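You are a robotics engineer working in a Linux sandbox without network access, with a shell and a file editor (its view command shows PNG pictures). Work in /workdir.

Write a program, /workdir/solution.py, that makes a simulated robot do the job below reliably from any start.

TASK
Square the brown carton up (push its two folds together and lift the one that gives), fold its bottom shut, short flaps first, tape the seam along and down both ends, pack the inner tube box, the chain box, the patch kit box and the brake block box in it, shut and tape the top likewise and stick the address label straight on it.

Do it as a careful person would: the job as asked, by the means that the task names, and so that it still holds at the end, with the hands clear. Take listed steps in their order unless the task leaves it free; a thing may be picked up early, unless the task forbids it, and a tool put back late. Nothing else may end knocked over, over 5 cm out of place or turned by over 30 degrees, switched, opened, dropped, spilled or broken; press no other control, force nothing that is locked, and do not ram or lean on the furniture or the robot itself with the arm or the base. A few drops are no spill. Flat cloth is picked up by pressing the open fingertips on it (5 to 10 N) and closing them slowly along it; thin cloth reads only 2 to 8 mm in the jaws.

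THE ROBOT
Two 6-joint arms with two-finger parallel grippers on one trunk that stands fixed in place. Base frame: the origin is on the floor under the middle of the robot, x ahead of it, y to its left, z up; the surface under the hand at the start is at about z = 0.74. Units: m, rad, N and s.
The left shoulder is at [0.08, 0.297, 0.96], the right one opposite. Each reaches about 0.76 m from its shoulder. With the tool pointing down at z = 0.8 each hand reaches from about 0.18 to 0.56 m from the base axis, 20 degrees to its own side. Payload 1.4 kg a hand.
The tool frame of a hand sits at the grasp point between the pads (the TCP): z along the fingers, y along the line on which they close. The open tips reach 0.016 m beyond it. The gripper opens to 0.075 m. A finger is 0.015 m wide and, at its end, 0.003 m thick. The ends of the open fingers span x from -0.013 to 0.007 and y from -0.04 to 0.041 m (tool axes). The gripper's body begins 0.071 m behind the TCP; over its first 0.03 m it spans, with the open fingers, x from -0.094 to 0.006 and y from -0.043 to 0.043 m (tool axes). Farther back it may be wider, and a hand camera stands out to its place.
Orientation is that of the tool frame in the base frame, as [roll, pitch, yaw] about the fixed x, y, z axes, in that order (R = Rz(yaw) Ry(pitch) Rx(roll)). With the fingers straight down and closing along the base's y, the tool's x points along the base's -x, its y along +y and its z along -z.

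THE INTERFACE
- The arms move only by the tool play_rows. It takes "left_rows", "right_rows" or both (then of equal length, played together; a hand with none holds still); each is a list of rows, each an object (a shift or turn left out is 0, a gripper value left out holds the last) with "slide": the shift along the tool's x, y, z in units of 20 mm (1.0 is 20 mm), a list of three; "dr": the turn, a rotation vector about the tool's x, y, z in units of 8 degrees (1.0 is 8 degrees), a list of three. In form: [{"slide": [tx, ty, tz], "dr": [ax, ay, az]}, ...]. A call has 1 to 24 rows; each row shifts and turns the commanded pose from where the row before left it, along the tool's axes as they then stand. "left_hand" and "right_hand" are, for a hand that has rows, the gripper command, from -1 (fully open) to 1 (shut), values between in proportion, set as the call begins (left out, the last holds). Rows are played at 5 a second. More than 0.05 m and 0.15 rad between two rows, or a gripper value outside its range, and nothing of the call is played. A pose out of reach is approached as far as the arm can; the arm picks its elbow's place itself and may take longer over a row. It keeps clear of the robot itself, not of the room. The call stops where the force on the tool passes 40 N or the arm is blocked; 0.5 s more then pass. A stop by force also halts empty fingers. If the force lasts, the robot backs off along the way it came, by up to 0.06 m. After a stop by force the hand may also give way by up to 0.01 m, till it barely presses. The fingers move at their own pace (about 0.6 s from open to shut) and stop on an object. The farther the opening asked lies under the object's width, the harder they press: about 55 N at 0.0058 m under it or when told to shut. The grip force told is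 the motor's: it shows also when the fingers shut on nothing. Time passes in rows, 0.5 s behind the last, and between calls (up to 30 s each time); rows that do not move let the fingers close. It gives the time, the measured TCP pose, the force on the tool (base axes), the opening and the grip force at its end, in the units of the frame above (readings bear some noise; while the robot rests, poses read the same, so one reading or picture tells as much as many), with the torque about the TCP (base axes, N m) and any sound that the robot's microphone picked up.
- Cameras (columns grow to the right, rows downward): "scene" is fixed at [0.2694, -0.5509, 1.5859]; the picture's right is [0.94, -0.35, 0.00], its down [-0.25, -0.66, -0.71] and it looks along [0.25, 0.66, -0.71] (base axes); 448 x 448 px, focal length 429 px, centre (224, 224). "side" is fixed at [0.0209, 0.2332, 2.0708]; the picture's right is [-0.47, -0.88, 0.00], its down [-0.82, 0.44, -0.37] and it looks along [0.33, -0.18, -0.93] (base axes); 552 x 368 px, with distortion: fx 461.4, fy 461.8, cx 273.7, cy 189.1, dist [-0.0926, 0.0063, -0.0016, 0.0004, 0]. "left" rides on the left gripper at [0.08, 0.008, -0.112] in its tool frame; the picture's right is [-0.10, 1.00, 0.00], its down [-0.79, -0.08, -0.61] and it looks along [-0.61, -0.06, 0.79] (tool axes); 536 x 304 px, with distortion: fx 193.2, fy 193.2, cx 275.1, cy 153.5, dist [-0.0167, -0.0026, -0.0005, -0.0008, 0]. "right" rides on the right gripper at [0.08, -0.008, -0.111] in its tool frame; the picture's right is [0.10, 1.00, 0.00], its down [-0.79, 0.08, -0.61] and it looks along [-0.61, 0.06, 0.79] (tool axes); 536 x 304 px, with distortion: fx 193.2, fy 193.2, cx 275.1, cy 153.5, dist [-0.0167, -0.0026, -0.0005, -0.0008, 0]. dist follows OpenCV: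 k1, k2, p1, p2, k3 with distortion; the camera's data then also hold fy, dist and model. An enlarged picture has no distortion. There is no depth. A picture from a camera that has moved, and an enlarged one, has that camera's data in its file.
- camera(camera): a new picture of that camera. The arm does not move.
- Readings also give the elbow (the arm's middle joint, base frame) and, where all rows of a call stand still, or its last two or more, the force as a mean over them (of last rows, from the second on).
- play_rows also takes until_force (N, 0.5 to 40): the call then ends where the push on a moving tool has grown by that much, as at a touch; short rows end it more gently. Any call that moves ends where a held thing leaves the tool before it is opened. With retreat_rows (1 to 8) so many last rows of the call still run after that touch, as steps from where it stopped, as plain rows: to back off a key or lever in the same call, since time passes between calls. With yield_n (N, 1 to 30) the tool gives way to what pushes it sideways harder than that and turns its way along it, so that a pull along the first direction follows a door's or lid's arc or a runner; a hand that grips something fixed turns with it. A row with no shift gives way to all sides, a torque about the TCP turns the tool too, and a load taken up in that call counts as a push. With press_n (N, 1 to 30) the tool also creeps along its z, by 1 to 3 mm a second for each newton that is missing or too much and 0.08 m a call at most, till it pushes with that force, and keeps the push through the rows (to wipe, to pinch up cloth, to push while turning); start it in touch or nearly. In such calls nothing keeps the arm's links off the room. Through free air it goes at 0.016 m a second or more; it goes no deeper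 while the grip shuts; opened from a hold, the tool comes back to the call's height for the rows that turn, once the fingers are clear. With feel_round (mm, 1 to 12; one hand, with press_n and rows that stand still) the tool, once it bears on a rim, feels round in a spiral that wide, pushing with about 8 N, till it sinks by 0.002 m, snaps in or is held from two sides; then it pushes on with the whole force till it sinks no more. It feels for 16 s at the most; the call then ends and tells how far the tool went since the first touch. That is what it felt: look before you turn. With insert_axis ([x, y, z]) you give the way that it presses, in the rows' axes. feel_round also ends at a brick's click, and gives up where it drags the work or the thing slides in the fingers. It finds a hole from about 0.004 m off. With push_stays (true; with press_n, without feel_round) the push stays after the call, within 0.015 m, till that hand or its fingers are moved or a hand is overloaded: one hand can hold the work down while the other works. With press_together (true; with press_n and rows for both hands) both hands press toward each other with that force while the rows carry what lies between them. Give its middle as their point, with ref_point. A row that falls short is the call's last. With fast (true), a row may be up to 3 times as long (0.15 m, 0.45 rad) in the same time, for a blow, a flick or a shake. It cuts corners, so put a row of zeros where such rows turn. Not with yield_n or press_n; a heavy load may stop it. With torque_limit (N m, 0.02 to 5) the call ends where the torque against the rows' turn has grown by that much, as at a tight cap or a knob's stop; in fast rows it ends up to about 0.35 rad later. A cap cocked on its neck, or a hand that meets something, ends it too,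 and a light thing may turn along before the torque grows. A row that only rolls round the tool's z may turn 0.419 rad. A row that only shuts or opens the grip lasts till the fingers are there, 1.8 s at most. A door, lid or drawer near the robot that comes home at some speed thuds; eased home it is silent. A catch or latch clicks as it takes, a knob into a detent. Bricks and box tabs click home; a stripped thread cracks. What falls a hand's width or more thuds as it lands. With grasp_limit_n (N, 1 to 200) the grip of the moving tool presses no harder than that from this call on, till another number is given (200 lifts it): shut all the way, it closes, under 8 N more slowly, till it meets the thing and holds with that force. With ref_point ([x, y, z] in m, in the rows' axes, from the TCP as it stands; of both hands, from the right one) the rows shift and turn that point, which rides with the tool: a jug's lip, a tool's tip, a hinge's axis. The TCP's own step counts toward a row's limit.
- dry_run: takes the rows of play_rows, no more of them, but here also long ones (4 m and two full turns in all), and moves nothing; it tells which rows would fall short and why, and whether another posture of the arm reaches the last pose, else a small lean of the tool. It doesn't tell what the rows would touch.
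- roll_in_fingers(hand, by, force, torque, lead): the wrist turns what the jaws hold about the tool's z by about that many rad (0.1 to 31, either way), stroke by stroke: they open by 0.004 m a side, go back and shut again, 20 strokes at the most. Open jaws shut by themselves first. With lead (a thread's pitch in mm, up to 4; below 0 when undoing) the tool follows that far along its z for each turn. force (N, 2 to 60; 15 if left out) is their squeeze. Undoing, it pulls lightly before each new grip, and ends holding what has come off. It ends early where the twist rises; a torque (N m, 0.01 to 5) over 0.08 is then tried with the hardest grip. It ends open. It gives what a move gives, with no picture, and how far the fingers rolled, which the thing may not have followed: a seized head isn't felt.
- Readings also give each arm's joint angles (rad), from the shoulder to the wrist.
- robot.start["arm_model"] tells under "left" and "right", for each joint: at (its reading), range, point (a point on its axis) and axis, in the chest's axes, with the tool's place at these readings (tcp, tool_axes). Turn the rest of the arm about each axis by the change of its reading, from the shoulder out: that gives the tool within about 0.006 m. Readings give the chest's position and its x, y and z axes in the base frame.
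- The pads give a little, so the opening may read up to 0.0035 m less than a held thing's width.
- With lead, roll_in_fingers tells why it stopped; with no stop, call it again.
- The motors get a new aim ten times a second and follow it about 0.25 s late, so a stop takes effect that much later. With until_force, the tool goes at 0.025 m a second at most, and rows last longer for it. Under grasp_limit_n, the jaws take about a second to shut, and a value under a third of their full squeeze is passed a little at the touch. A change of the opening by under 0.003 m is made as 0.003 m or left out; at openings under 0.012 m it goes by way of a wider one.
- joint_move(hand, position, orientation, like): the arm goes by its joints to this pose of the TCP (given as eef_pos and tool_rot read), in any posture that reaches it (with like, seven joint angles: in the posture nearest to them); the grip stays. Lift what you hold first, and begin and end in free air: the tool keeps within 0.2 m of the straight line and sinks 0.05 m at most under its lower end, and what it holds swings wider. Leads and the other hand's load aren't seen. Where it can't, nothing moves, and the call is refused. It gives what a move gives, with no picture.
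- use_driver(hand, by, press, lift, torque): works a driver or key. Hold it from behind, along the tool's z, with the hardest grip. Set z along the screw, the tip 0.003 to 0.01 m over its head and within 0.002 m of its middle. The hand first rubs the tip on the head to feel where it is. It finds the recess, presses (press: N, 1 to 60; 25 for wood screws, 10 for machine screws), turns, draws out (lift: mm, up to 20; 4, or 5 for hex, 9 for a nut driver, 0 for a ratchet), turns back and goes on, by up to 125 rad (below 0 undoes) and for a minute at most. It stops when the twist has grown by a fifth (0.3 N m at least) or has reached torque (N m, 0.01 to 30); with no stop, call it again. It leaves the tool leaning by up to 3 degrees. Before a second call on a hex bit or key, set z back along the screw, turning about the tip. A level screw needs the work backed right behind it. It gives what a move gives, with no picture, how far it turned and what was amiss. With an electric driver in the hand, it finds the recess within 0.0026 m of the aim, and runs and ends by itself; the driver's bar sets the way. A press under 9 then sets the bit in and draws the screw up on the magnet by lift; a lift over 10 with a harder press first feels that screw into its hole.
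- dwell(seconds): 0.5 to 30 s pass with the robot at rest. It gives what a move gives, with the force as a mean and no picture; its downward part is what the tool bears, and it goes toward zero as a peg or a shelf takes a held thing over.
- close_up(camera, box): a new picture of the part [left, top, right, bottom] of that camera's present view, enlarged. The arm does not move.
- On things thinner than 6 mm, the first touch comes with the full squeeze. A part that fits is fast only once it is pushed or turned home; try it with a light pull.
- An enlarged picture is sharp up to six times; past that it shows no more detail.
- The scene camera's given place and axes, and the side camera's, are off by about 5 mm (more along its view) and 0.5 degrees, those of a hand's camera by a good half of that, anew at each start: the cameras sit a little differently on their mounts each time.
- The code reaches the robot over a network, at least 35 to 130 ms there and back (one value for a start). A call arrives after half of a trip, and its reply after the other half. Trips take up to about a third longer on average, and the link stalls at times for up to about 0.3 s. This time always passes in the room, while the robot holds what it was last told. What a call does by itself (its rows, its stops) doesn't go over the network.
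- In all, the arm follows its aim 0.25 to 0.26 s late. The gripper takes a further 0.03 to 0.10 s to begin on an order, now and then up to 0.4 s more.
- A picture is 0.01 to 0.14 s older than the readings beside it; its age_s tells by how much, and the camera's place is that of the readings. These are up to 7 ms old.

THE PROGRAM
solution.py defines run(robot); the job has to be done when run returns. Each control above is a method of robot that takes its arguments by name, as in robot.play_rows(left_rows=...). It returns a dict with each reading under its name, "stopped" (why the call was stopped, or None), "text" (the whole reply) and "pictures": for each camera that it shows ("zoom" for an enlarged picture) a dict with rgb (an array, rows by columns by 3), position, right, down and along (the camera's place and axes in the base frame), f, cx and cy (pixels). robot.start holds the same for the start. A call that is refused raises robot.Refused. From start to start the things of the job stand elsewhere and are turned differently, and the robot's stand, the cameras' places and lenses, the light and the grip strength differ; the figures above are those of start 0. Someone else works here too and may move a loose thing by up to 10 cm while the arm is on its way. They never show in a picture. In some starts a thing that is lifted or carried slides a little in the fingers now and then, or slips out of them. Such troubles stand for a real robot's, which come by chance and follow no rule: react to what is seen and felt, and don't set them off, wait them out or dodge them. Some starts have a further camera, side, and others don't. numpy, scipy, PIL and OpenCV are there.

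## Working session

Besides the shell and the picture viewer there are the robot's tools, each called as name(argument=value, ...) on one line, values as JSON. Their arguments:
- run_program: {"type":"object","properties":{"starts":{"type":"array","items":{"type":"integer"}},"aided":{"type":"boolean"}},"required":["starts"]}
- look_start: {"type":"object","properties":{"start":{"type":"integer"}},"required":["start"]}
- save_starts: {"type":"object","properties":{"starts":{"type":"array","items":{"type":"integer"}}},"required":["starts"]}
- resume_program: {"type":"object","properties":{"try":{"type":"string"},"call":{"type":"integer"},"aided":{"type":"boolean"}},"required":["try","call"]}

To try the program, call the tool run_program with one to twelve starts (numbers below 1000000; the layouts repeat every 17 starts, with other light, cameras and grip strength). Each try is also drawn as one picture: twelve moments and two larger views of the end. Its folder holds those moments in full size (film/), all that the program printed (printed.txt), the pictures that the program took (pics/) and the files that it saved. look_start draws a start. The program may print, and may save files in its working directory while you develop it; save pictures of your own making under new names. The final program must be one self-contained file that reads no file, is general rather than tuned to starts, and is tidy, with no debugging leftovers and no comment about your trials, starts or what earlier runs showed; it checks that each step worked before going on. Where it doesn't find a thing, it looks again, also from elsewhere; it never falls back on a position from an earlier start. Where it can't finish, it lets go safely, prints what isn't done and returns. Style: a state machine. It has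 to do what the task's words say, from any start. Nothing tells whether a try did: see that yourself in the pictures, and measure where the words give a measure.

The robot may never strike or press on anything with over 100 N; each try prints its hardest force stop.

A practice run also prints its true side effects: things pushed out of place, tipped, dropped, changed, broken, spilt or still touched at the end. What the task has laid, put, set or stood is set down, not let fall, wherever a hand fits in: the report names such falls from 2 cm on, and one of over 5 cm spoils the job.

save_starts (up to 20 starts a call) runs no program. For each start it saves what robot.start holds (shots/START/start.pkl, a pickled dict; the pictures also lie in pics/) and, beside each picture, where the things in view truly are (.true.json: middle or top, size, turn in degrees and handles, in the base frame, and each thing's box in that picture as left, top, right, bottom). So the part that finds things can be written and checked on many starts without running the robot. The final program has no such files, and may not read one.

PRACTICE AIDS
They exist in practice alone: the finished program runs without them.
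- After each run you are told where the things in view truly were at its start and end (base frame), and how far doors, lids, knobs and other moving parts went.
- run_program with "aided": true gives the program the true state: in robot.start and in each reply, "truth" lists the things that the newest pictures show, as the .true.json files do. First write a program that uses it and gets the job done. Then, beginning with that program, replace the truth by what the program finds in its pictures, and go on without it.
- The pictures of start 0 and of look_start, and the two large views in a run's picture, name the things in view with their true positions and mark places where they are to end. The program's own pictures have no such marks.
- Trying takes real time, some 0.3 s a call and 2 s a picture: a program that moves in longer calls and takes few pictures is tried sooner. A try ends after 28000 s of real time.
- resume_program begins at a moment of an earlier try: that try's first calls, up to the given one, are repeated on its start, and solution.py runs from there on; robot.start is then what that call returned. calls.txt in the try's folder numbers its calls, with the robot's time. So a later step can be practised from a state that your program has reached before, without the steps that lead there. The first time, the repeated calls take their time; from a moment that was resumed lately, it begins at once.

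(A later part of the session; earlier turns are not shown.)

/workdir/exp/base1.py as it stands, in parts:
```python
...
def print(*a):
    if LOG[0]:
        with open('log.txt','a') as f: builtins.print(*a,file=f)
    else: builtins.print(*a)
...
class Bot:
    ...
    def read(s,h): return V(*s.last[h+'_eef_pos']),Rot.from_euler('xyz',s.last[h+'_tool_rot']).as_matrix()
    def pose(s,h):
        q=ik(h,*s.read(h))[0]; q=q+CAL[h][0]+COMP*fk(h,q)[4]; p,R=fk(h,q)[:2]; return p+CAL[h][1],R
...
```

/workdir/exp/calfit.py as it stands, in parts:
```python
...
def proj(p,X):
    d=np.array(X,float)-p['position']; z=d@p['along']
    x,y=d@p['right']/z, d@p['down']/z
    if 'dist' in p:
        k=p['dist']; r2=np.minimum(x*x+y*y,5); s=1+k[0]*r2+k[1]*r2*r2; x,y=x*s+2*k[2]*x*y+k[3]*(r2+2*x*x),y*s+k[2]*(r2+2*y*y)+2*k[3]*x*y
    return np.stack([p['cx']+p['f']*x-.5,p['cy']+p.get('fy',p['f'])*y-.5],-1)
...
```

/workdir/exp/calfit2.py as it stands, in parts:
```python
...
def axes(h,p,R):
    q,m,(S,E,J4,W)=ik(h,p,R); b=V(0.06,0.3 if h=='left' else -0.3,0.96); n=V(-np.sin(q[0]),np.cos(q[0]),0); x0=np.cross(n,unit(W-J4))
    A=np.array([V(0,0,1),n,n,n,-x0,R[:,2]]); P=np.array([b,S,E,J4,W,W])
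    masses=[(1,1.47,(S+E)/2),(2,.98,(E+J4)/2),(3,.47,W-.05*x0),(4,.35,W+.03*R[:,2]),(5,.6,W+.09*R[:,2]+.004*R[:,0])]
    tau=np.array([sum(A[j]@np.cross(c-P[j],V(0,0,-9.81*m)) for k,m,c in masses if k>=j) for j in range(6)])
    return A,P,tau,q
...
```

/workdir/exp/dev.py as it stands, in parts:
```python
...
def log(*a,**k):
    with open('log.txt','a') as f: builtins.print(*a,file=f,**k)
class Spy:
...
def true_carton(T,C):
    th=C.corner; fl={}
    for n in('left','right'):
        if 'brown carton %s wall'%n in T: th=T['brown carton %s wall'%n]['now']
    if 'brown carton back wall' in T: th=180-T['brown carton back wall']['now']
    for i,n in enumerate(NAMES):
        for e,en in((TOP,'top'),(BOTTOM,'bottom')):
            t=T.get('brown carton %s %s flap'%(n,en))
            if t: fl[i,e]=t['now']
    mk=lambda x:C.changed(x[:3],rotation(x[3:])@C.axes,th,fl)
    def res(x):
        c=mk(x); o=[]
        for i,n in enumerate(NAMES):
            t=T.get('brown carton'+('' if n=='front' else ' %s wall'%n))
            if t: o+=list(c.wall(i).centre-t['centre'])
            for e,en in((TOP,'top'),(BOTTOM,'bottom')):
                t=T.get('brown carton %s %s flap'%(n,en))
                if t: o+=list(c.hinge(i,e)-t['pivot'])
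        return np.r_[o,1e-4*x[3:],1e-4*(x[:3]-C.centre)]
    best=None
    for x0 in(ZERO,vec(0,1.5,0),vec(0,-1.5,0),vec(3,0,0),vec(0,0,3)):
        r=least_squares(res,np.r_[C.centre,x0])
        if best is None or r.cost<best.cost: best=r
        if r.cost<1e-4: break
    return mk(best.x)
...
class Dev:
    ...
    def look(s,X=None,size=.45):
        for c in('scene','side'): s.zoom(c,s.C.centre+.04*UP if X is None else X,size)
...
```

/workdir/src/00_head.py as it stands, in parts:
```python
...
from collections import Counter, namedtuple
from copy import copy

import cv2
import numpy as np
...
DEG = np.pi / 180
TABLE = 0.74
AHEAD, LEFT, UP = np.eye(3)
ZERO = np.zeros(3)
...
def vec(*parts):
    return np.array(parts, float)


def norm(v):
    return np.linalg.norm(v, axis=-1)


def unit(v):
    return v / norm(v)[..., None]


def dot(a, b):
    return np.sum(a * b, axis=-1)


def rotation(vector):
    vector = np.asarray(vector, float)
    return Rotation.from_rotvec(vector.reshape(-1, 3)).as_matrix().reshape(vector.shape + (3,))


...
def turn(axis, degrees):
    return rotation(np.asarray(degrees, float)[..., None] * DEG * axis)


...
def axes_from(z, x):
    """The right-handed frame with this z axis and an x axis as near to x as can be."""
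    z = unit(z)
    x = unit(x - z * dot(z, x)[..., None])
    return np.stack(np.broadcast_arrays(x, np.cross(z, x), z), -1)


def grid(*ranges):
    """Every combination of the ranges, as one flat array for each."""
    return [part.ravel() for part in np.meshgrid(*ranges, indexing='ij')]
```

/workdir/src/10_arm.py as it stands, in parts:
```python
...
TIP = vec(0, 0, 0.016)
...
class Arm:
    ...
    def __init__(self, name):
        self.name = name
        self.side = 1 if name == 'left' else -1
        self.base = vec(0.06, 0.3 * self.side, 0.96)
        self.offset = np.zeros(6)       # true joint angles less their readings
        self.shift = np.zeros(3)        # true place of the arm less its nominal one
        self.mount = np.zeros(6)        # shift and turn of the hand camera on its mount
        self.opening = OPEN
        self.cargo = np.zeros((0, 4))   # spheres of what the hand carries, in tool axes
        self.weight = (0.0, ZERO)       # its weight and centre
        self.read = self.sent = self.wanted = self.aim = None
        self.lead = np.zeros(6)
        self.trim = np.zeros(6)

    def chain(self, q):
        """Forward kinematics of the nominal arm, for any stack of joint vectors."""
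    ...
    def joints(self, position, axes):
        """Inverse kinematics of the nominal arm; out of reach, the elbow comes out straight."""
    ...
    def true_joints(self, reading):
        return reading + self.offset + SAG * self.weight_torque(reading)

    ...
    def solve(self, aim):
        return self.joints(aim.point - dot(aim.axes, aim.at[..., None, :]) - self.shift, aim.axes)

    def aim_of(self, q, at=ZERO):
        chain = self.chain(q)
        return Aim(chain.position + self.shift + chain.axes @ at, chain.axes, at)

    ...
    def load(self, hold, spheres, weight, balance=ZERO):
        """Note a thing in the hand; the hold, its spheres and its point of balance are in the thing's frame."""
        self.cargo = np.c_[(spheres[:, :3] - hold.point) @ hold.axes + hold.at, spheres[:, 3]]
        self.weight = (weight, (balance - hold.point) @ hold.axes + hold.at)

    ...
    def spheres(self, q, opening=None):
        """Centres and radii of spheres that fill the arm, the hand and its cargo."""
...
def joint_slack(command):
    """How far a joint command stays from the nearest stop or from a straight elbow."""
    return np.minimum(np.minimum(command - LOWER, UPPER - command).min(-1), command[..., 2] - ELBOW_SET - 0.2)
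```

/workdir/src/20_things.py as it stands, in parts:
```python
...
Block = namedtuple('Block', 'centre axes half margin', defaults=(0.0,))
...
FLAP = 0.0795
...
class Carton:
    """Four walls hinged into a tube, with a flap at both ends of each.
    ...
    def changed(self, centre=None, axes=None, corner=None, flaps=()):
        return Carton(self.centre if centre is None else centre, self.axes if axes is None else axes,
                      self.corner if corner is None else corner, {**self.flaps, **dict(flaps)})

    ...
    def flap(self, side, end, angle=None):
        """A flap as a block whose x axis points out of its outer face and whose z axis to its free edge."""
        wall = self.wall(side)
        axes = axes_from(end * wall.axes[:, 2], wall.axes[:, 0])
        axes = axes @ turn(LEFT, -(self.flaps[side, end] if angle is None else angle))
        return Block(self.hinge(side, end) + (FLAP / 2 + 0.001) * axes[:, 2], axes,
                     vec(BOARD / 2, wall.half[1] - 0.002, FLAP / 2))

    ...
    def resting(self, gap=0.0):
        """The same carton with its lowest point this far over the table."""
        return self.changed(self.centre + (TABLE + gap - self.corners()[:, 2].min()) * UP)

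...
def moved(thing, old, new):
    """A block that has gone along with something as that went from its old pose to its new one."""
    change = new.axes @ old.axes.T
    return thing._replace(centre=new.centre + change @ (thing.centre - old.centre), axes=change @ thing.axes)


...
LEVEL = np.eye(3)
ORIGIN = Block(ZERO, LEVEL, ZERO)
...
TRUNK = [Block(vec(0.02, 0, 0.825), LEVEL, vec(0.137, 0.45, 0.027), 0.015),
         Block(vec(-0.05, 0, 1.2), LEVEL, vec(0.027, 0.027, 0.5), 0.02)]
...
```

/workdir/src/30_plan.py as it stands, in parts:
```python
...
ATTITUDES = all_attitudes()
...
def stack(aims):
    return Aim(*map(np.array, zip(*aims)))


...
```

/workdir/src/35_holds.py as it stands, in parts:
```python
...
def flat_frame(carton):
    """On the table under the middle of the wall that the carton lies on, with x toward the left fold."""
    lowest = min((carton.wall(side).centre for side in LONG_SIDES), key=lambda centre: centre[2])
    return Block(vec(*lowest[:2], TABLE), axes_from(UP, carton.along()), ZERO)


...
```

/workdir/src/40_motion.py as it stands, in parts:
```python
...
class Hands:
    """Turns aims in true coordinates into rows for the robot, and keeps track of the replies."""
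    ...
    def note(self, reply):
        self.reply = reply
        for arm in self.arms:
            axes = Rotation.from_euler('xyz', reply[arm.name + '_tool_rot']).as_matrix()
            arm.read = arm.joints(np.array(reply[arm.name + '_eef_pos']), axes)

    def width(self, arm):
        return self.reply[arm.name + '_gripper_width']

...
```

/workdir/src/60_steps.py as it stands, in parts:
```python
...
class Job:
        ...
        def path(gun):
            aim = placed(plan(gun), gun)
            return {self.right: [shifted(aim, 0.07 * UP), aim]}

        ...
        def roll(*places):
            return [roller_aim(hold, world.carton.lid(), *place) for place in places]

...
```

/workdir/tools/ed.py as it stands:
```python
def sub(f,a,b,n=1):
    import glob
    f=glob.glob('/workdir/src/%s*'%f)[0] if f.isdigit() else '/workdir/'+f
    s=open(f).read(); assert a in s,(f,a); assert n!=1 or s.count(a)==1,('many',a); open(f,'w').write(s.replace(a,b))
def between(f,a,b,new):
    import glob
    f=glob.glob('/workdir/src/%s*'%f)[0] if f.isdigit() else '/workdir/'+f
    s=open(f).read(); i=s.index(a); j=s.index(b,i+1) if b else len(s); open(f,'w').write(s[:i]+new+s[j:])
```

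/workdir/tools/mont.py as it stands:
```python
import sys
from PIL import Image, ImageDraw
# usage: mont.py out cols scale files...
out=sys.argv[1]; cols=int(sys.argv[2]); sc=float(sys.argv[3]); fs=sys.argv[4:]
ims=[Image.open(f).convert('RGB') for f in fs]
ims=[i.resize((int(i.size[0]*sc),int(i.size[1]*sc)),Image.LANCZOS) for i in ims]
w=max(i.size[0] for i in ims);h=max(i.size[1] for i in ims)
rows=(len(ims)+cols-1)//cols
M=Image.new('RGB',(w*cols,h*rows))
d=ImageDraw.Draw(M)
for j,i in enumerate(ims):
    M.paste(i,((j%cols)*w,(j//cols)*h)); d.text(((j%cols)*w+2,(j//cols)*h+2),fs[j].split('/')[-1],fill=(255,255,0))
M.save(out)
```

```bash
cd /workdir; export OMP_NUM_THREADS=1; python3 - <<'EOF'
import pickle,numpy as np,json,sys,cv2
sys.path.insert(0,'exp')
from calfit import proj
np.set_printoptions(precision=2,suppress=True,linewidth=170)
def ch(rgb): l=np.log(rgb+8.); return np.stack([l[...,0]-l[...,2],l[...,1]-(l[...,0]+l[...,2])/2,l.mean(-1)],-1)
def samp(p,X):
    u=np.round(proj(p,X)).astype(int); H,W=p['rgb'].shape[:2]; ok=(u[:,0]>=0)&(u[:,0]<W)&(u[:,1]>=0)&(u[:,1]<H)&((X-p['position'])@p['along']>.05)
    if 'dist' in p: ok&=(u[:,1]<120)|(u[:,0]<120)|(u[:,0]>440)
    return ch(cv2.GaussianBlur(p['rgb'].astype(float),(0,0),1)[u[ok,1],u[ok,0]])
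g=lambda a,b:np.stack(np.meshgrid(a,b,[.745]),-1).reshape(-1,3)
L=json.load(open('exp/layouts.json')); Hs=np.zeros((2,400,700)); Hl=np.zeros((2,400,700))
for s in range(17):
    d=pickle.load(open(f'shots/{s}/start.pkl','rb')); x,y,u=L[str(s)]['carton']; o=[]
    for k in('scene','left','right'):
        p=d['pictures'][k]; c=samp(p,[x,y,0]+g(np.linspace(-.08,.08,20),np.linspace(-.2,.07,30))); c=c[c[:,0]>np.percentile(c[:,0],90)-.1]; card=np.median(c,0)
        t=samp(p,g(np.linspace(.33,.55,40),np.linspace(-.5,.35,120)))-card; t=t[(t[:,0]<-.15)&(t[:,0]>-.38)]
        o+=[card,np.median(t,0)]
        C=(ch(cv2.GaussianBlur(p['rgb'].astype(float),(0,0),.8))-card).reshape(-1,3)
        Hs[int(k!='scene')]+=np.histogram2d(C[:,1],C[:,0],(400,700),((-.8,.8),(-1.8,1.7)))[0]
        Hl[int(k!='scene')]+=np.histogram2d(C[:,2],C[:,0],(400,700),((-2,1.2),(-.9,.5)))[0]
    print(s,*o)
im=np.vstack([np.hstack(list(np.log1p(Hs))),np.hstack(list(np.log1p(Hl)))]); im=cv2.applyColorMap(np.clip(im*32,0,255).astype(np.uint8),cv2.COLORMAP_TURBO); cv2.imwrite('view/a.png',cv2.resize(im,None,fx=.75,fy=.75,interpolation=cv2.INTER_AREA))
EOF
```

```text
0 [0.49 0.07 4.74] [-0.24 -0.02 -0.14] [0.57 0.07 4.69] [-0.24 -0.02 -0.15] [0.55 0.07 4.86] [-0.23 -0.02 -0.05]
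1 [0.53 0.04 4.81] [-0.25 -0.02 -0.14] [0.43 0.06 4.83] [-0.27 -0.02 -0.43] [0.49 0.04 4.74] [-0.25 -0.02 -0.06]
2 [0.55 0.05 4.83] [-0.26 -0.02 -0.05] [0.5  0.05 4.8 ] [-0.25 -0.02 -0.08] [0.59 0.04 4.82] [-0.25 -0.02  0.03]
3 [0.54 0.05 4.88] [-0.25 -0.02 -0.18] [0.55 0.05 4.87] [-0.24 -0.02 -0.26] [0.56 0.06 4.93] [-0.25 -0.02 -0.13]
4 [0.37 0.07 4.98] [-0.25 -0.02 -0.18] [0.39 0.07 4.92] [-0.25 -0.02 -0.19] [0.52 0.05 4.8 ] [-0.24 -0.02 -0.17]
5 [0.57 0.03 5.  ] [-0.24 -0.02 -0.28] [0.53 0.04 4.94] [-0.25 -0.02 -0.35] [0.47 0.05 5.02] [-0.24 -0.02 -0.24]
6 [0.45 0.06 4.73] [-0.25 -0.02 -0.19] [0.5  0.04 4.76] [-0.25 -0.02 -0.19] [0.45 0.04 4.8 ] [-0.24 -0.02 -0.11]
7 [0.46 0.05 4.74] [-0.25 -0.02 -0.11] [0.5  0.05 4.86] [-0.27 -0.02 -0.14] [0.19 0.04 4.5 ] [-0.22 -0.03  0.48]
8 [0.47 0.05 4.79] [-0.25 -0.02 -0.23] [0.44 0.06 4.83] [-0.25 -0.02 -0.28] [0.44 0.05 4.86] [-0.25 -0.02 -0.04]
9 [0.45 0.05 4.9 ] [-0.25 -0.02 -0.12] [0.44 0.04 5.06] [-0.26 -0.02 -0.13] [0.45 0.04 4.81] [-0.26 -0.02 -0.08]
10 [0.45 0.05 4.71] [-0.24 -0.02  0.01] [0.44 0.06 4.8 ] [-0.25 -0.02 -0.06] [0.46 0.07 4.75] [-0.23 -0.02 -0.19]
11 [0.46 0.04 5.02] [-0.24 -0.02 -0.22] [0.47 0.04 5.03] [-0.25 -0.02 -0.2 ] [0.4  0.05 5.05] [-0.24 -0.02 -0.17]
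12 [0.47 0.05 4.71] [-0.26 -0.02 -0.17] [0.39 0.06 4.63] [-0.24 -0.02 -0.23] [0.52 0.04 4.71] [-0.24 -0.02 -0.17]
13 [0.53 0.04 4.58] [-0.25 -0.02  0.09] [0.56 0.05 4.63] [-0.25 -0.02  0.07] [0.55 0.06 4.55] [-0.24 -0.02  0.08]
14 [0.48 0.05 4.78] [-0.25 -0.02 -0.22] [0.45 0.04 4.64] [-0.25 -0.02 -0.36] [0.5  0.03 4.7 ] [-0.25 -0.02 -0.13]Traceback (most recent call last):
  File "<stdin>", line 15, in <module>
    return _quantile_unchecked(
        a, q, axis, out, overwrite_input, method, keepdims, weights)
    return _ureduce(a,
                    func=_quantile_ureduce_func,
    ...<5 lines>...
                    overwrite_input=overwrite_input,
                    method=method)
    r = func(a, **kwargs)
    result = _quantile(arr,
                       quantiles=q,
    ...<2 lines>...
                       out=out,
                       weights=wgt)
    slices_having_nans = np.isnan(arr[-1, ...])
                                  ~~~^^^^^^^^^
IndexError: index -1 is out of bounds for axis 0 with size 0
```

View /workdir/view/a.png

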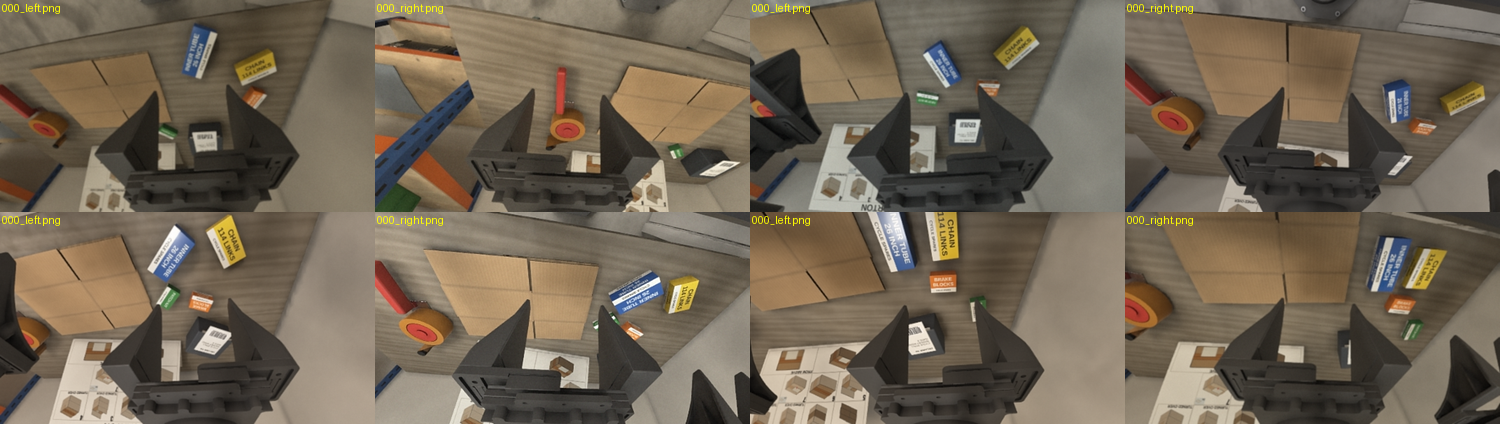

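```bash
cd /workdir; export OMP_NUM_THREADS=1; python3 - <<'EOF'
import pickle,numpy as np,json,sys,cv2
np.set_printoptions(precision=2,suppress=True,linewidth=170)
def ch(rgb): l=np.log(rgb+8.); return np.stack([l[...,0]-l[...,2],l[...,1]-(l[...,0]+l[...,2])/2,l.mean(-1)],-1)
Hs=np.zeros((2,400,700)); Hl=np.zeros((2,400,700))
for s in range(17):
    d=pickle.load(open(f'shots/{s}/start.pkl','rb')); o=[]
    for k in('scene','left','right'):
        p=d['pictures'][k]; C=ch(cv2.GaussianBlur(p['rgb'].astype(float),(0,0),.8)).reshape(-1,3)
        ts=np.arange(.33,.65,.01); sc=[sum(np.sqrt(np.sum(abs(C[::7,0]-t+w)<.025)) for w in(0,.25,.43)) for t in ts]; t=ts[np.argmax(sc)]
        card=np.median(C[abs(C[:,0]-t)<.03],0); tab=np.median(C[abs(C[:,0]-t+.25)<.03],0); o.append(t); card[2]=tab[2]
        C=C-card
        Hs[int(k!='scene')]+=np.histogram2d(C[:,1],C[:,0],(400,700),((-.8,.8),(-1.8,1.7)))[0]
        Hl[int(k!='scene')]+=np.histogram2d(C[:,2],C[:,0],(400,700),((-2,1.2),(-.9,.5)))[0]
im=np.vstack([np.hstack(list(np.log1p(Hs))),np.hstack(list(np.log1p(Hl)))]); im=cv2.applyColorMap(np.clip(im*32,0,255).astype(np.uint8),cv2.COLORMAP_TURBO)
for x in np.arange(-1.5,1.6,.5):
  for y in(-.5,0,.5): cv2.putText(im,'+%g,%g'%(x,y),(int((x+1.8)*200)-5,int((y+.8)*250)+4),0,.4,(255,255,255))
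for x in np.arange(-8,5,2)/10:
  for y in(-1.5,-.5,.5,1): cv2.putText(im,'+%g,%g'%(x,y),(int((x+.9)*500)-5,int((y+2)*125)+404),0,.4,(255,255,255))
cv2.imwrite('view/a.png',cv2.resize(im,None,fx=.85,fy=.85,interpolation=cv2.INTER_AREA))
EOF
```

```text
(no output)
```

View /workdir/view/a.png

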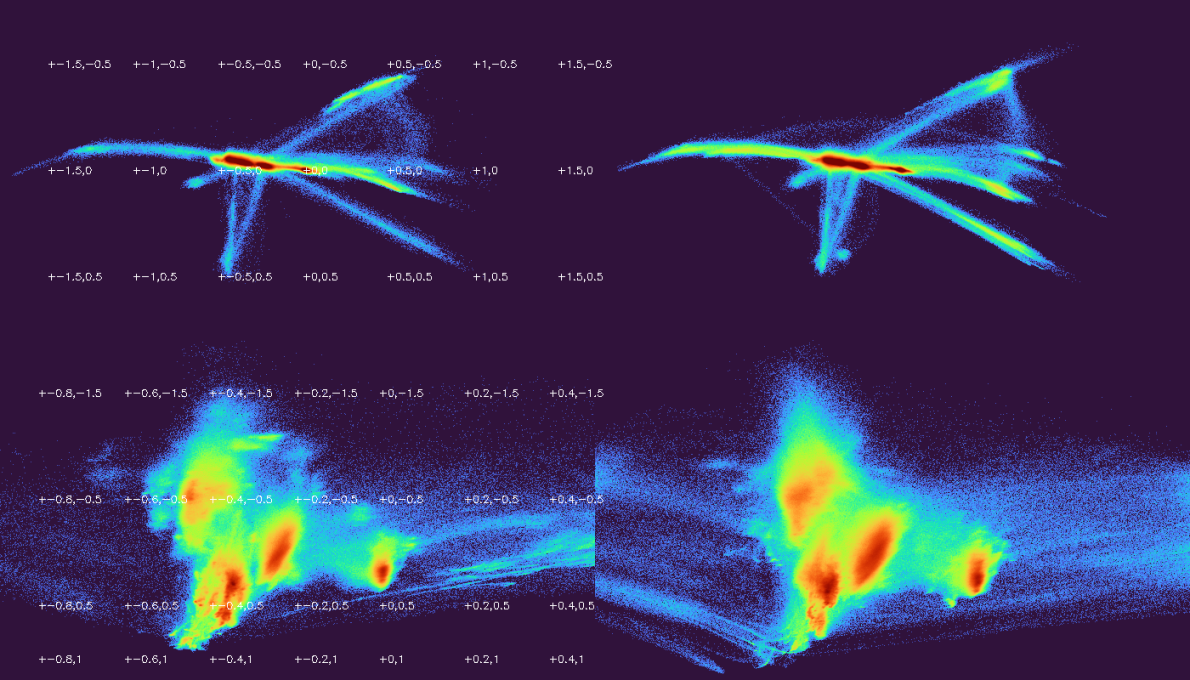

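```bash
cd /workdir; cat exp/gunrect.py | head -30; ls runs/068_start14/pics runs/069_start14/pics runs/084_start14/pics runs/085_start14/pics runs/079_start14/pics; python3 tools/mont.py view/a.png 3 0.8 runs/084_start14/pics/*left.png $(ls runs/068_start14/pics/*right.png | head -3) runs/082_start14/pics/*.png
```

```text
import pickle,cv2,sys
sys.path.insert(0,'exp')
from base1 import *
P=pickle.load(open('runs/012_start14/gun.pkl','rb'))
c=V(.448,-.433,0); R=Rz(5*D); s=4000
ims=[]
for i,z in((0,.794),(1,.794),(2,.787),(0,.742)):
    p=P[i]
    u,v=np.meshgrid(np.arange(-.17,.17,1/s),np.arange(.07,-.07,-1/s))
    X=np.stack([u,v,0*u],-1)@R.T+c+V(0,0,z)
    m=(proj(p,X)-.5).astype(np.float32)
    im=cv2.remap(p['rgb'],m[...,0],m[...,1],cv2.INTER_CUBIC)
    for x in np.arange(-.16,.17,.02):
        cv2.line(im,(int((x+.17)*s),0),(int((x+.17)*s),999),(0,255,255),1); cv2.putText(im,'%d'%round(x*1000),(int((x+.17)*s)+2,12),0,.4,(255,255,255))
    for y in np.arange(-.06,.07,.02):
        cv2.line(im,(0,int((.07-y)*s)),(9999,int((.07-y)*s)),(0,255,255),1); cv2.putText(im,'%d'%round(y*1000),(2,int((.07-y)*s)-2),0,.4,(255,255,255))
    ims.append(im)
cv2.imwrite('view/a.png',np.vstack(ims[:3])[...,::-1])
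runs/068_start14/pics:
187_zoom.json
187_zoom.png
204_zoom.json
204_zoom.png
210_zoom.json
210_zoom.png
211_zoom.json
211_zoom.png
212_right.json
212_right.png
213_left.json
213_left.png

runs/069_start14/pics:
215_left.json
215_left.png
222_zoom.json
222_zoom.png
223_zoom.json
223_zoom.png
228_zoom.json
228_zoom.png
229_zoom.json
229_zoom.png

runs/079_start14/pics:
161_left.json
161_left.png
162_zoom.json
162_zoom.png

runs/084_start14/pics:
432_left.json
432_left.png
433_zoom.json
433_zoom.png
437_left.json
437_left.png
439_left.json
439_left.png
441_zoom.json
441_zoom.png
443_zoom.json
443_zoom.png
445_zoom.json
445_zoom.png
447_zoom.json
447_zoom.png
448_left.json
448_left.png

runs/085_start14/pics:
449_left.json
449_left.png
452_zoom.json
452_zoom.png
454_zoom.json
454_zoom.png
456_zoom.json
456_zoom.png
463_zoom.json
463_zoom.png
465_zoom.json
465_zoom.png
467_zoom.json
467_zoom.png
469_zoom.json
469_zoom.png
473_zoom.json
473_zoom.png
474_left.json
474_left.png
```

View /workdir/view/a.png

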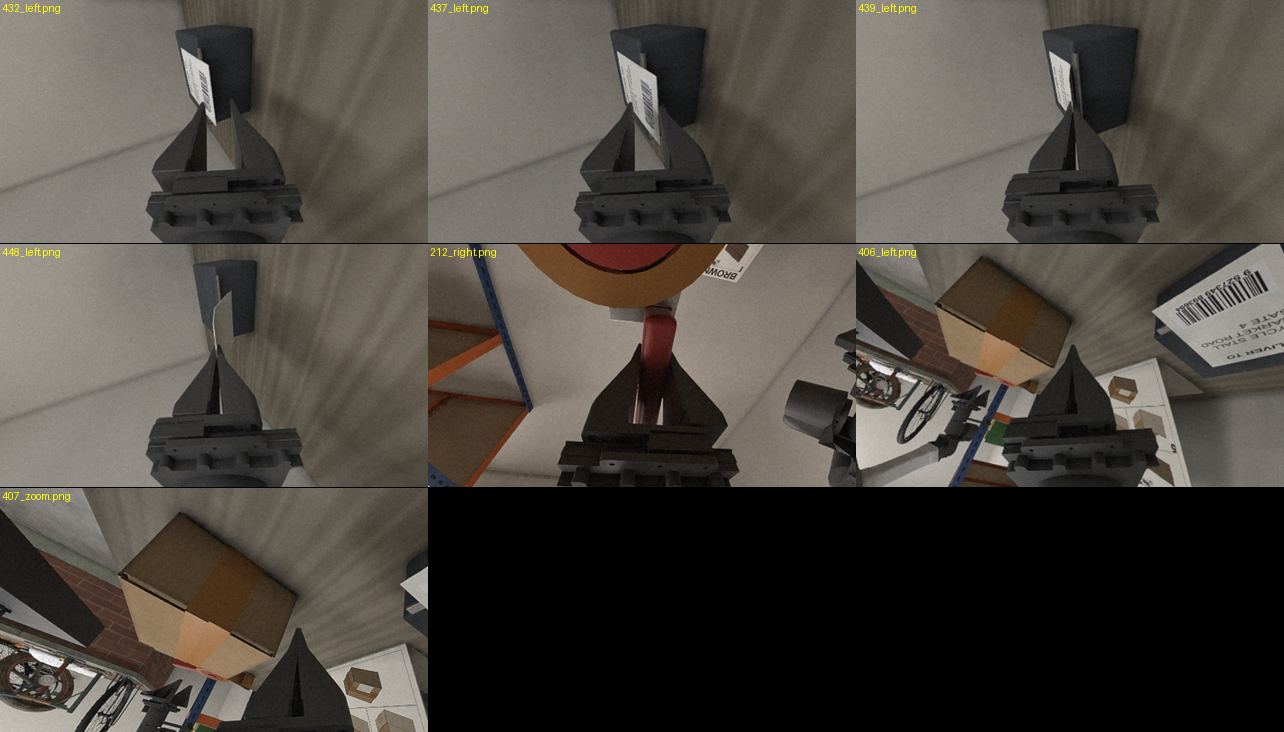

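```bash
cd /workdir; export OMP_NUM_THREADS=1; python3 exp/gunrect.py; python3 - <<'EOF'
import cv2
im=cv2.imread('/workdir/view/a.png'); cv2.imwrite('/workdir/view/a.png',cv2.resize(im[:1120],None,fx=.7,fy=.7,interpolation=cv2.INTER_AREA))
EOF
```

```text
(no output)
```

View /workdir/view/a.png

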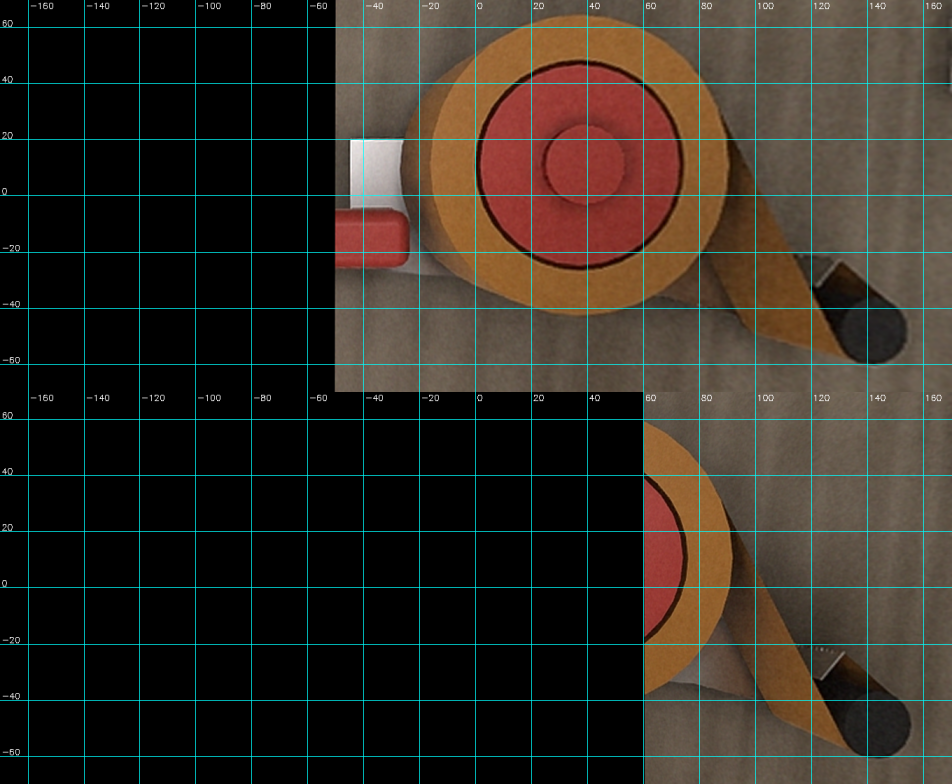

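```bash
cd /workdir; cat > src/50_vision.py <<'EOF'
# ---------------------------------------------------------------- pictures

# Colours as (warmth, greenness, lightness); the first two count from the card's, the last from the table's.
PALETTE = {'card': (0, 0, 0.1), 'wood': (-0.23, -0.02, 0), 'plaster': (-0.35, -0.04, 0.25),
           'white': (-0.42, -0.05, 0.7), 'dark': (-0.42, -0.05, -0.6), 'blue': (-1.05, -0.09, -0.1),
           'green': (-0.45, 0.33, 0), 'yellow': (0.5, 0.32, 0), 'red': (0.4, -0.37, 0),
           'tape': (0.42, 0.06, 0), 'orange': (0.72, -0.03, 0.1)}

Look = namedtuple('Look', 'parts evidence creased', defaults=(False,))
Look.__doc__ = "How a thing shows: its blocks at a pose, and how much each colour speaks for it."
Edges = namedtuple('Edges', 'index pixels across')


def evidence(shows, allows):
    return vec(*[1 if name in shows else 0 if name in allows else -1 for name in PALETTE])


def colours_of(rgb):
    red, green, blue = np.moveaxis(np.log(cv2.GaussianBlur(np.float32(rgb), (0, 0), 0.7) + 8), -1, 0)
    return np.stack([red - blue, green - (red + blue) / 2, (red + green + blue) / 3], -1)


def tint_of(colours):
    """The colour of card to a camera, from where the peaks of card, wood and grey things lie."""
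    warmth = max(np.arange(0.3, 0.68, 0.01), key=lambda card: sum(
        np.sum(np.abs(colours[:, 0] - card - PALETTE[name][0]) < 0.03) ** 0.5 for name in ('card', 'wood', 'dark')))
    return np.median(colours[np.abs(colours[:, 0] - warmth) < 0.05], 0) * vec(1, 1, 0)


def depths(origin, rays, blocks):
    """How far along each ray the first of the blocks lies."""
    nearest, rays = np.full(len(rays), np.inf), np.float32(rays.T)
    for block in blocks:
        slope = 1 / (np.float32(block.axes.T) @ rays + 1e-12)
        middle, half = np.float32((block.centre - origin) @ block.axes)[:, None], np.float32(block.half)[:, None]
        enter, leave = (middle * slope - half * np.abs(slope)).max(0), (middle * slope + half * np.abs(slope)).min(0)
        nearest = np.where((enter > 0) & (enter < leave), np.minimum(enter, nearest), nearest)
    return nearest


@lru_cache(maxsize=None)
def edge_pattern(half):
    """Points on the longer edges of a block, each followed by the direction of its edge."""
    rows, spacing = [], np.clip(max(half) / 8, 0.006, 0.03)
    for axis in np.flatnonzero(np.array(half) > 0.004):
        count = int(np.ceil(2 * half[axis] / spacing))
        points = np.stack(grid((2 * np.arange(count) + 1) / count - 1, (-1, 1), (-1, 1)), -1)
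        rows += [[*point, *LEVEL[axis]] for point in np.roll(points, axis, 1) * half]
    return np.array(rows)


def edges_of(blocks):
    patterns = [(block, edge_pattern(tuple(block.half))) for block in blocks]
    return (np.vstack([block.centre + pattern[:, :3] @ block.axes.T for block, pattern in patterns]),
            np.vstack([pattern[:, 3:] @ block.axes.T for block, pattern in patterns]))


class Camera:
    def __init__(self, name, arm=None):
        self.name, self.arm = name, arm
        self.error = np.zeros(6)    # shift and turn on its mount
        self.tint = None


class Picture:
    """A picture, where it was taken from, and what of it the arms hide."""

    STRIDE = 4

    def __init__(self, camera, data, hands):
        self.camera, arm = camera, camera.arm
        self.focal, self.middle = vec(data['f'], data.get('fy', data['f'])), vec(data['cx'], data['cy']) - 0.5
        lens = np.r_[np.c_[np.diag(self.focal), self.middle], [UP]]
        self.colours = colours_of(cv2.undistort(data['rgb'], lens, np.array(data.get('dist', np.zeros(5)))))
        self.size = vec(*self.colours.shape[1::-1])
        self.given = Block(vec(*data['position']), axes_from(vec(*data['along']), vec(*data['right'])), ZERO)
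        if arm:
            self.reading, tool = arm.read, arm.chain(arm.read)
            self.given = moved(self.given, Block(tool.position, tool.axes, ZERO), ORIGIN)
        self.place()
        self.lattice = np.stack(grid(*(np.arange(0, size, self.STRIDE) for size in self.size)), -1)
        self.arms = self.arm_depths(hands)
        self.shares = self.image = self.cover = None

    def place(self):
        """Work out the camera's true pose from the present calibration."""
        self.pose = moved(Block(self.camera.error[:3], rotation(self.camera.error[3:]), ZERO), ORIGIN, self.given)
        if self.camera.arm:
            tool = self.camera.arm.aim_of(self.camera.arm.true_joints(self.reading))
            self.pose = moved(self.pose, ORIGIN, Block(tool.point, tool.axes, ZERO))

    def project(self, points):
        local = (points - self.pose.centre) @ self.pose.axes
        return self.middle + self.focal * local[..., :2] / np.maximum(local[..., 2:], 1e-3), local[..., 2]

    def rays(self, pixels):
        return ((pixels - self.middle) / self.focal) @ self.pose.axes[:, :2].T + self.pose.axes[:, 2]

    def depths(self, pixels, blocks):
        return depths(self.pose.centre, self.rays(pixels), blocks)

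    def arm_depths(self, hands):
        rays, nearest = self.rays(self.lattice), np.full(len(self.lattice), 9.0)
        length = norm(rays)
        for arm in hands.arms:
            centres, radii = arm.spheres(arm.true_joints(arm.read), hands.width(arm))
            for centre, radius in zip(centres - self.pose.centre, radii + 0.005):
                along = rays @ centre / length
                inside = radius ** 2 - centre @ centre + along ** 2
                enter = (along - np.sqrt(np.abs(inside))) / length
                nearest = np.where((inside > 0) & (enter > 0.02), np.minimum(enter, nearest), nearest)
        return nearest

    def attend(self, look, others):
        """Get ready to look for a thing that these other blocks may hide."""
        if self.shares is None:
            colours = self.colours - np.float32(self.camera.tint)
            colours[..., 2] -= np.median(np.r_[colours[np.abs(colours[..., 0] + 0.17) < 0.13][::7, 2], 4.6])
            colours = np.moveaxis(colours, -1, 0)
            gaps = np.stack([sum((weight * (part - value)) ** 2 for part, value, weight in zip(colours, colour, (1, 1.5, 0.2)))
                             for colour in PALETTE.values()])
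            self.shares = (gaps + 1e-4) ** -2
            self.shares /= self.shares.sum(0)
        self.image = np.tensordot(np.float32(look.evidence), self.shares, 1)
        self.cover = np.minimum(self.arms, self.depths(self.lattice, others))

    def shows(self, pixels, depth):
        cell = np.clip(np.rint(pixels / self.STRIDE), 0, (self.size - 1) // self.STRIDE).astype(int)
        cover = self.cover.reshape(int(np.ceil(self.size[0] / self.STRIDE)), -1)[cell[..., 0], cell[..., 1]]
        return (depth > 0.02) & (depth < cover) & np.all((pixels > 1) & (pixels < self.size - 2), -1)

    @staticmethod
    def sample(image, pixels):
        return cv2.remap(image, np.float32(pixels), None, cv2.INTER_LINEAR, borderMode=cv2.BORDER_REPLICATE)

    def evidence_at(self, points):
        pixels, depth = self.project(points)
        return self.sample(self.image, pixels) * self.shows(pixels, depth)

    def agreement(self, blocks):
        """The areas (in square metres) of the blocks' outline that speak for and against them."""
        depth = self.depths(self.lattice, blocks)
        seen = depth < self.cover
        votes = self.image[::self.STRIDE, ::self.STRIDE].T.ravel()[seen] * (self.STRIDE * depth[seen] / self.focal[0]) ** 2
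        return vec(votes[votes > 0].sum(), -votes[votes < 0].sum())

    def match(self, blocks, reach, creased):
        """Find the blocks' edges in the picture, within a reach (in metres) of where they should be."""
        points, ways = edges_of(blocks)
        pixels, depth = self.project(points)
        index = np.flatnonzero(self.shows(pixels, depth) & (depth < self.depths(pixels, blocks) + 0.002))
        pixels, depth = pixels[index], depth[index]
        along = unit(self.project(points[index] + 1e-3 * ways[index])[0] - pixels + 1e-9)
        across = along[:, ::-1] * vec(1, -1)
        if not len(index):
            return Edges(index, pixels, across)
        before, behind = (np.isfinite(self.depths(pixels + side * across, blocks)) for side in (-1, 1))
        outward, radius = before * 1.0 - behind, np.maximum(reach * self.focal[0] / depth, 3.5)
        places = np.linspace(-1.4, 1.4, 43)
        lines = pixels[:, None] + (radius[:, None] * places)[..., None] * across[:, None]
        offsets = places[:, None] - places[6:-6]
        kernel = -offsets * np.exp(-(offsets / 0.22) ** 2)
        kernel /= np.abs(kernel).sum(0) / 2

        def steps(image):
            return np.mean([self.sample(image, lines + side * along[:, None]) for side in (-1.5, 0, 1.5)], 0) @ kernel

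        light = np.tanh(np.abs(steps(self.colours[..., 2])) / 0.25)
        strength = np.maximum(outward[:, None] * steps(self.image), 0) * (0.6 + light)
        strength += light * (outward == 0)[:, None] * (creased and reach < 0.013)
        best = np.argmax(strength * (1 - 0.4 * places[6:-6] ** 2), 1)
        near = strength ** 4 * (np.abs(np.arange(31) - best[:, None]) <= 2) + 1e-12
        found = (strength[np.arange(len(best)), best] > 0.3) & (best > 0) & (best < 30)
        pixels = pixels + (radius * (near @ places[6:-6]) / near.sum(1))[:, None] * across
        return Edges(index[found], pixels[found], (across * depth[:, None] / self.focal[0])[found])


def fit(model, spread, pictures, reaches, creased):
    """The parameters at which the edges of a model's blocks lie on those in the pictures, and how many do.

    The spread tells how far each parameter is likely to be from zero.
    """
    x, moves = np.zeros(np.count_nonzero(spread)), np.diag(spread)[spread > 0]

    def misses(x):
        points = edges_of(model(x @ moves))[0]
        return np.concatenate([dot(picture.project(points[edges.index])[0] - edges.pixels, edges.across)
                               for picture, edges in zip(pictures, found)])

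    for reach in reaches:
        blocks = model(x @ moves)
        found = [picture.match(blocks, reach, creased) for picture in pictures]
        miss, step = misses(x), 0 * x
        slopes = np.array([(misses(x + 0.01 * way) - miss) / 0.01 for way in np.eye(len(x))])
        for scale in reach * vec(1, 0.5, 0.25, 0.25, 0.25):
            weight = 0.25 / (scale ** 2 + (miss + step @ slopes) ** 2)
            step = np.linalg.solve(slopes * weight @ slopes.T + np.eye(len(x)), -slopes * weight @ miss - x)
        x = x + step
    return x @ moves, np.sum(np.abs(miss + step @ slopes) < 0.0015)


EOF
cat > /tmp/t1.py <<'EOF'
import sys,time,pickle; 
exec('from functools import lru_cache\n'+''.join(open('/workdir/src/'+f).read() for f in('00_head.py','10_arm.py','20_things.py','30_plan.py','35_holds.py','40_motion.py','50_vision.py')))
np.set_printoptions(precision=2,suppress=True,linewidth=170)
CARTON=Look(Carton.blocks,evidence(('card','tape'),('dark','white','red','orange')),True)
class R: pass
def flat(x,y,u):
    c=Carton(ZERO,turn(UP,u+90)@np.array([[0,0,1.],[1,0,0],[0,1,0]]),2).resting(); return c.changed(c.centre+vec(x,y,TABLE)-flat_frame(c).centre)
def draw(p,blocks,reach=None,creased=True):
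    im=cv2.resize(np.uint8(np.dstack([np.clip(p.image*60+128,0,255)]*3)),None,fx=2,fy=2)
    pts=edges_of(blocks)[0]; u,d=p.project(pts); ok=p.shows(u,d)&(d<p.depths(u,blocks)+.002)
    cv=cv2.resize(np.uint8(p.cover.reshape(int(np.ceil(p.size[0]/4)),-1).T<2),im.shape[1::-1],interpolation=0); im[...,0]=np.where(cv,200,im[...,0])
    for a in u[ok]: cv2.circle(im,tuple(np.int32(a*2+1)),2,(0,0,255),-1)
    if reach:
        for a in p.match(blocks,reach,creased).pixels: cv2.circle(im,tuple(np.int32(a*2+1)),1,(0,255,0),-1)
    return im
for st in (14,3,8):
    data,z,truth,am=pickle.load(open(f'/workdir/runs/005_start{st}/cal.pkl','rb')); res=[]
    for sub in (slice(None),slice(0,None,4),slice(1,None,4),slice(2,None,4)):
        r=R(); r.start=data[0][2]; H=Hands(r); cams={a.name:Camera(a.name,a) for a in H.arms}; cams['scene']=Camera('scene'); P=[]; t0=time.time()
        for h,p,rep,c in data[sub]: H.note(rep); P.append(Picture(cams[h],p,H))
        P.append(Picture(cams['scene'],z[0],H)); P[-1].arms[:]=9
        for c in cams.values(): c.tint=tint_of(np.vstack([p.colours[::4,::4].reshape(-1,3) for p in P if p.camera is c]))
        t1=time.time()
        for p in P: p.attend(CARTON,TRUNK)
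        t2=time.time(); T=truth['brown carton']; C=flat(*T['centre'][:2],T['yaw'])
        def model(x):
            for i,a in enumerate(H.arms): a.offset,a.shift=x[9*i:9*i+6],x[9*i+6:9*i+9]
            for i,c in enumerate(cams.values()): c.error=x[18+6*i:24+6*i]
            for p in P: p.place()
            return C.blocks()
        sp=np.r_[np.tile(np.r_[vec(.8,.6,.7,3,2,3)*DEG,[.015]*3],2),np.tile([.004]*3+[.3*DEG]*3,2),.006,.006,.01,[.5*DEG]*3]
        x,n=fit(model,sp,P,(.06,.04,.025,.015,.008,.004,.003),False); model(x)
        print(st,len(P),n,'t %.1f %.1f %.1f'%(t1-t0,t2-t1,time.time()-t2),[c.tint[0].round(2) for c in cams.values()])
        if sub==slice(None):
            for a in H.arms: print('  ',a.offset/DEG,a.shift*1e3,cams[a.name].error[:3]*1e3,cams[a.name].error[3:]/DEG)
            print('  ',cams['scene'].error[:3]*1e3,cams['scene'].error[3:]/DEG)
        o=[]
        for a in H.arms:
            q=a.joints(vec(.4,-.1+.1*a.side,.85),ATTITUDES); q=q[joint_slack(q)>.1]; o.append(a.aim_of(a.true_joints(q),TIP).point)
        res.append(o); print('     ',[(np.sqrt(np.mean((u-v)**2,0))*1e3) for u,v in zip(o,res[0])])
    if st==14: cv2.imwrite('/workdir/view/a.png',cv2.resize(np.vstack([np.hstack([draw(P[i+j],C.blocks(),.003,False) for j in(0,2)]) for i in(1,9)]),None,fx=.7,fy=.7,interpolation=cv2.INTER_AREA))
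EOF
cd tools; python3 - <<'EOF'
from ed import *
sub('20',"(FLAP / 2 + 0.001) * axes[:, 2], axes,","FLAP / 2 * axes[:, 2], axes,")
sub('00',"from copy import copy\n","from copy import copy\nfrom functools import lru_cache\n")
sub('10',"        self.mount = np.zeros(6)        # shift and turn of the hand camera on its mount\n","")
EOF
OMP_NUM_THREADS=1 python3 /tmp/t1.py
```

```text
Traceback (most recent call last):
  File "/tmp/t1.py", line 19, in <module>
    r=R(); r.start=data[0][2]; H=Hands(r); cams={a.name:Camera(a.name,a) for a in H.arms}; cams['scene']=Camera('scene'); P=[]; t0=time.time()
                                 ~~~~~^^^
  File "<string>", line 919, in __init__
  File "<string>", line 929, in note
KeyError: 'left_tool_rot'
```

View /workdir/view/a.png

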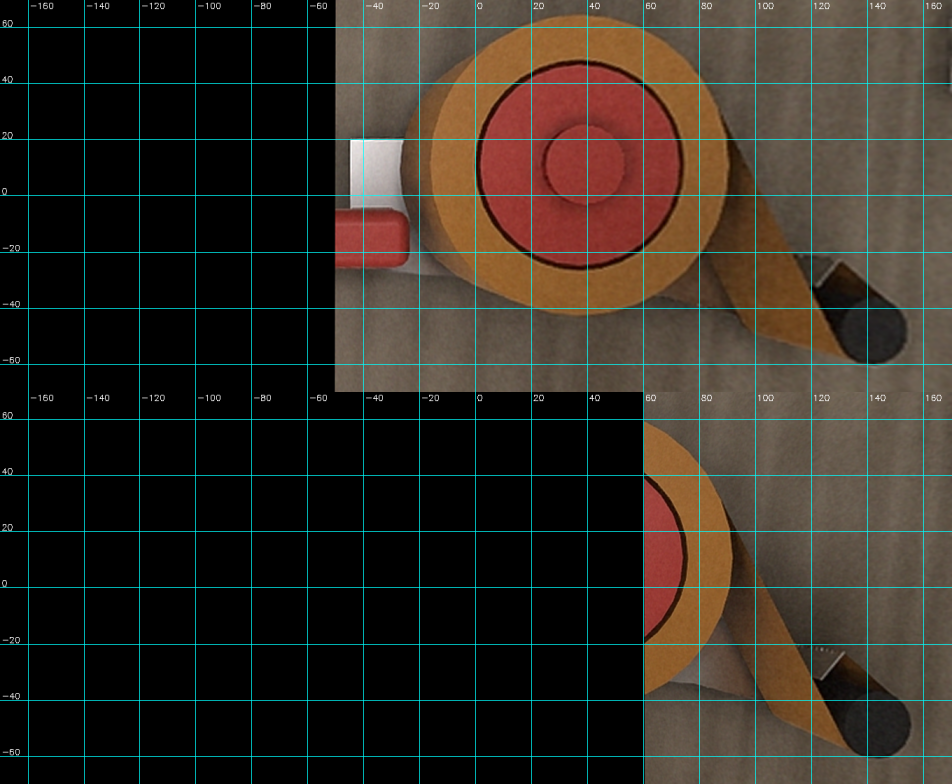

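```bash
cd /workdir; rm view/a.png; sed -i "s|r=R(); r.start=data\[0\]\[2\];|r=R(); r.start=S0=pickle.load(open('/workdir/shots/0/start.pkl','rb')); S0['left_eef_pos']=[.3,.45,1.];|; s|H.note(rep)|H.note({**S0,**rep})|" /tmp/t1.py; OMP_NUM_THREADS=1 python3 /tmp/t1.py
```

```text
14 61 4377 t 1.2 1.6 6.6 [np.float64(0.44), np.float64(0.5), np.float64(0.48)]
   [ 0.86  0.    0.12  2.68 -1.34 -1.29] [12.06  3.88  0.51] [-0.24  1.65  0.83] [0.23 0.04 0.02]
   [-0.47  0.34 -0.69 -1.08  2.06 -1.15] [-2.73 -3.65  3.42] [-5.85 -0.83  9.67] [-0.13 -0.09 -0.  ]
   [ 4.5  10.51 -2.11] [ 0.42 -0.14  0.03]
      [array([0., 0., 0.]), array([0., 0., 0.])]
14 16 1249 t 0.2 0.2 1.9 [np.float64(0.44), np.float64(0.5), np.float64(0.48)]
      [array([0.44, 0.28, 0.51]), array([0.72, 0.67, 0.27])]
14 16 1279 t 0.2 0.2 2.0 [np.float64(0.44), np.float64(0.5), np.float64(0.48)]
      [array([0.31, 0.34, 0.52]), array([1.51, 0.43, 1.61])]
14 16 1150 t 0.2 0.2 2.0 [np.float64(0.44), np.float64(0.5), np.float64(0.48)]
      [array([0.53, 1.3 , 1.14]), array([0.73, 1.18, 0.44])]
3 61 4262 t 0.9 1.1 6.4 [np.float64(0.54), np.float64(0.55), np.float64(0.53)]
   [ 0.83  0.8  -1.23  2.15 -0.56 -4.31] [ 4.61  3.19 -0.31] [-1.47 -0.69  4.88] [ 0.01 -0.05 -0.08]
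   [-0.37  0.14 -0.72  6.37  1.01  1.63] [26.62 -0.72 -5.89] [-4.07  0.26 -4.82] [ 0.   -0.13 -0.02]
   [-1.05  4.45 -1.34] [-0.32  0.06  0.29]
      [array([0., 0., 0.]), array([0., 0., 0.])]
3 16 1245 t 0.2 0.2 2.0 [np.float64(0.54), np.float64(0.55), np.float64(0.53)]
      [array([1.48, 0.54, 0.92]), array([0.43, 0.73, 0.32])]
3 16 1224 t 0.2 0.2 2.0 [np.float64(0.54), np.float64(0.55), np.float64(0.53)]
      [array([0.87, 1.6 , 1.09]), array([0.94, 0.49, 0.31])]
3 16 1156 t 0.2 0.2 2.0 [np.float64(0.54), np.float64(0.55), np.float64(0.53)]
      [array([0.72, 2.17, 2.81]), array([1.02, 0.5 , 1.06])]
8 61 4460 t 0.9 1.1 6.7 [np.float64(0.43), np.float64(0.44), np.float64(0.47)]
   [ 0.53  0.2  -0.45  1.08 -0.99  1.37] [ 4.1   1.92 -0.77] [-2.69 -2.89 11.69] [ 0.04 -0.03  0.02]
   [ 1.35 -0.08  0.04  0.36 -1.79  3.66] [ 8.55 -5.35  1.26] [-4.76 -3.05 -4.79] [-0.25  0.2   0.28]
   [6.24 3.73 6.23] [ 0.06 -0.43 -0.11]
      [array([0., 0., 0.]), array([0., 0., 0.])]
8 16 1291 t 0.2 0.2 2.0 [np.float64(0.43), np.float64(0.44), np.float64(0.47)]
      [array([0.45, 0.43, 0.75]), array([0.56, 0.45, 0.71])]
8 16 1325 t 0.2 0.3 2.0 [np.float64(0.43), np.float64(0.44), np.float64(0.47)]
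      [array([0.55, 0.28, 0.41]), array([1.64, 0.97, 0.88])]
8 16 1160 t 0.2 0.2 2.0 [np.float64(0.43), np.float64(0.44), np.float64(0.47)]
      [array([0.8 , 0.53, 0.96]), array([0.69, 0.69, 1.21])]
```

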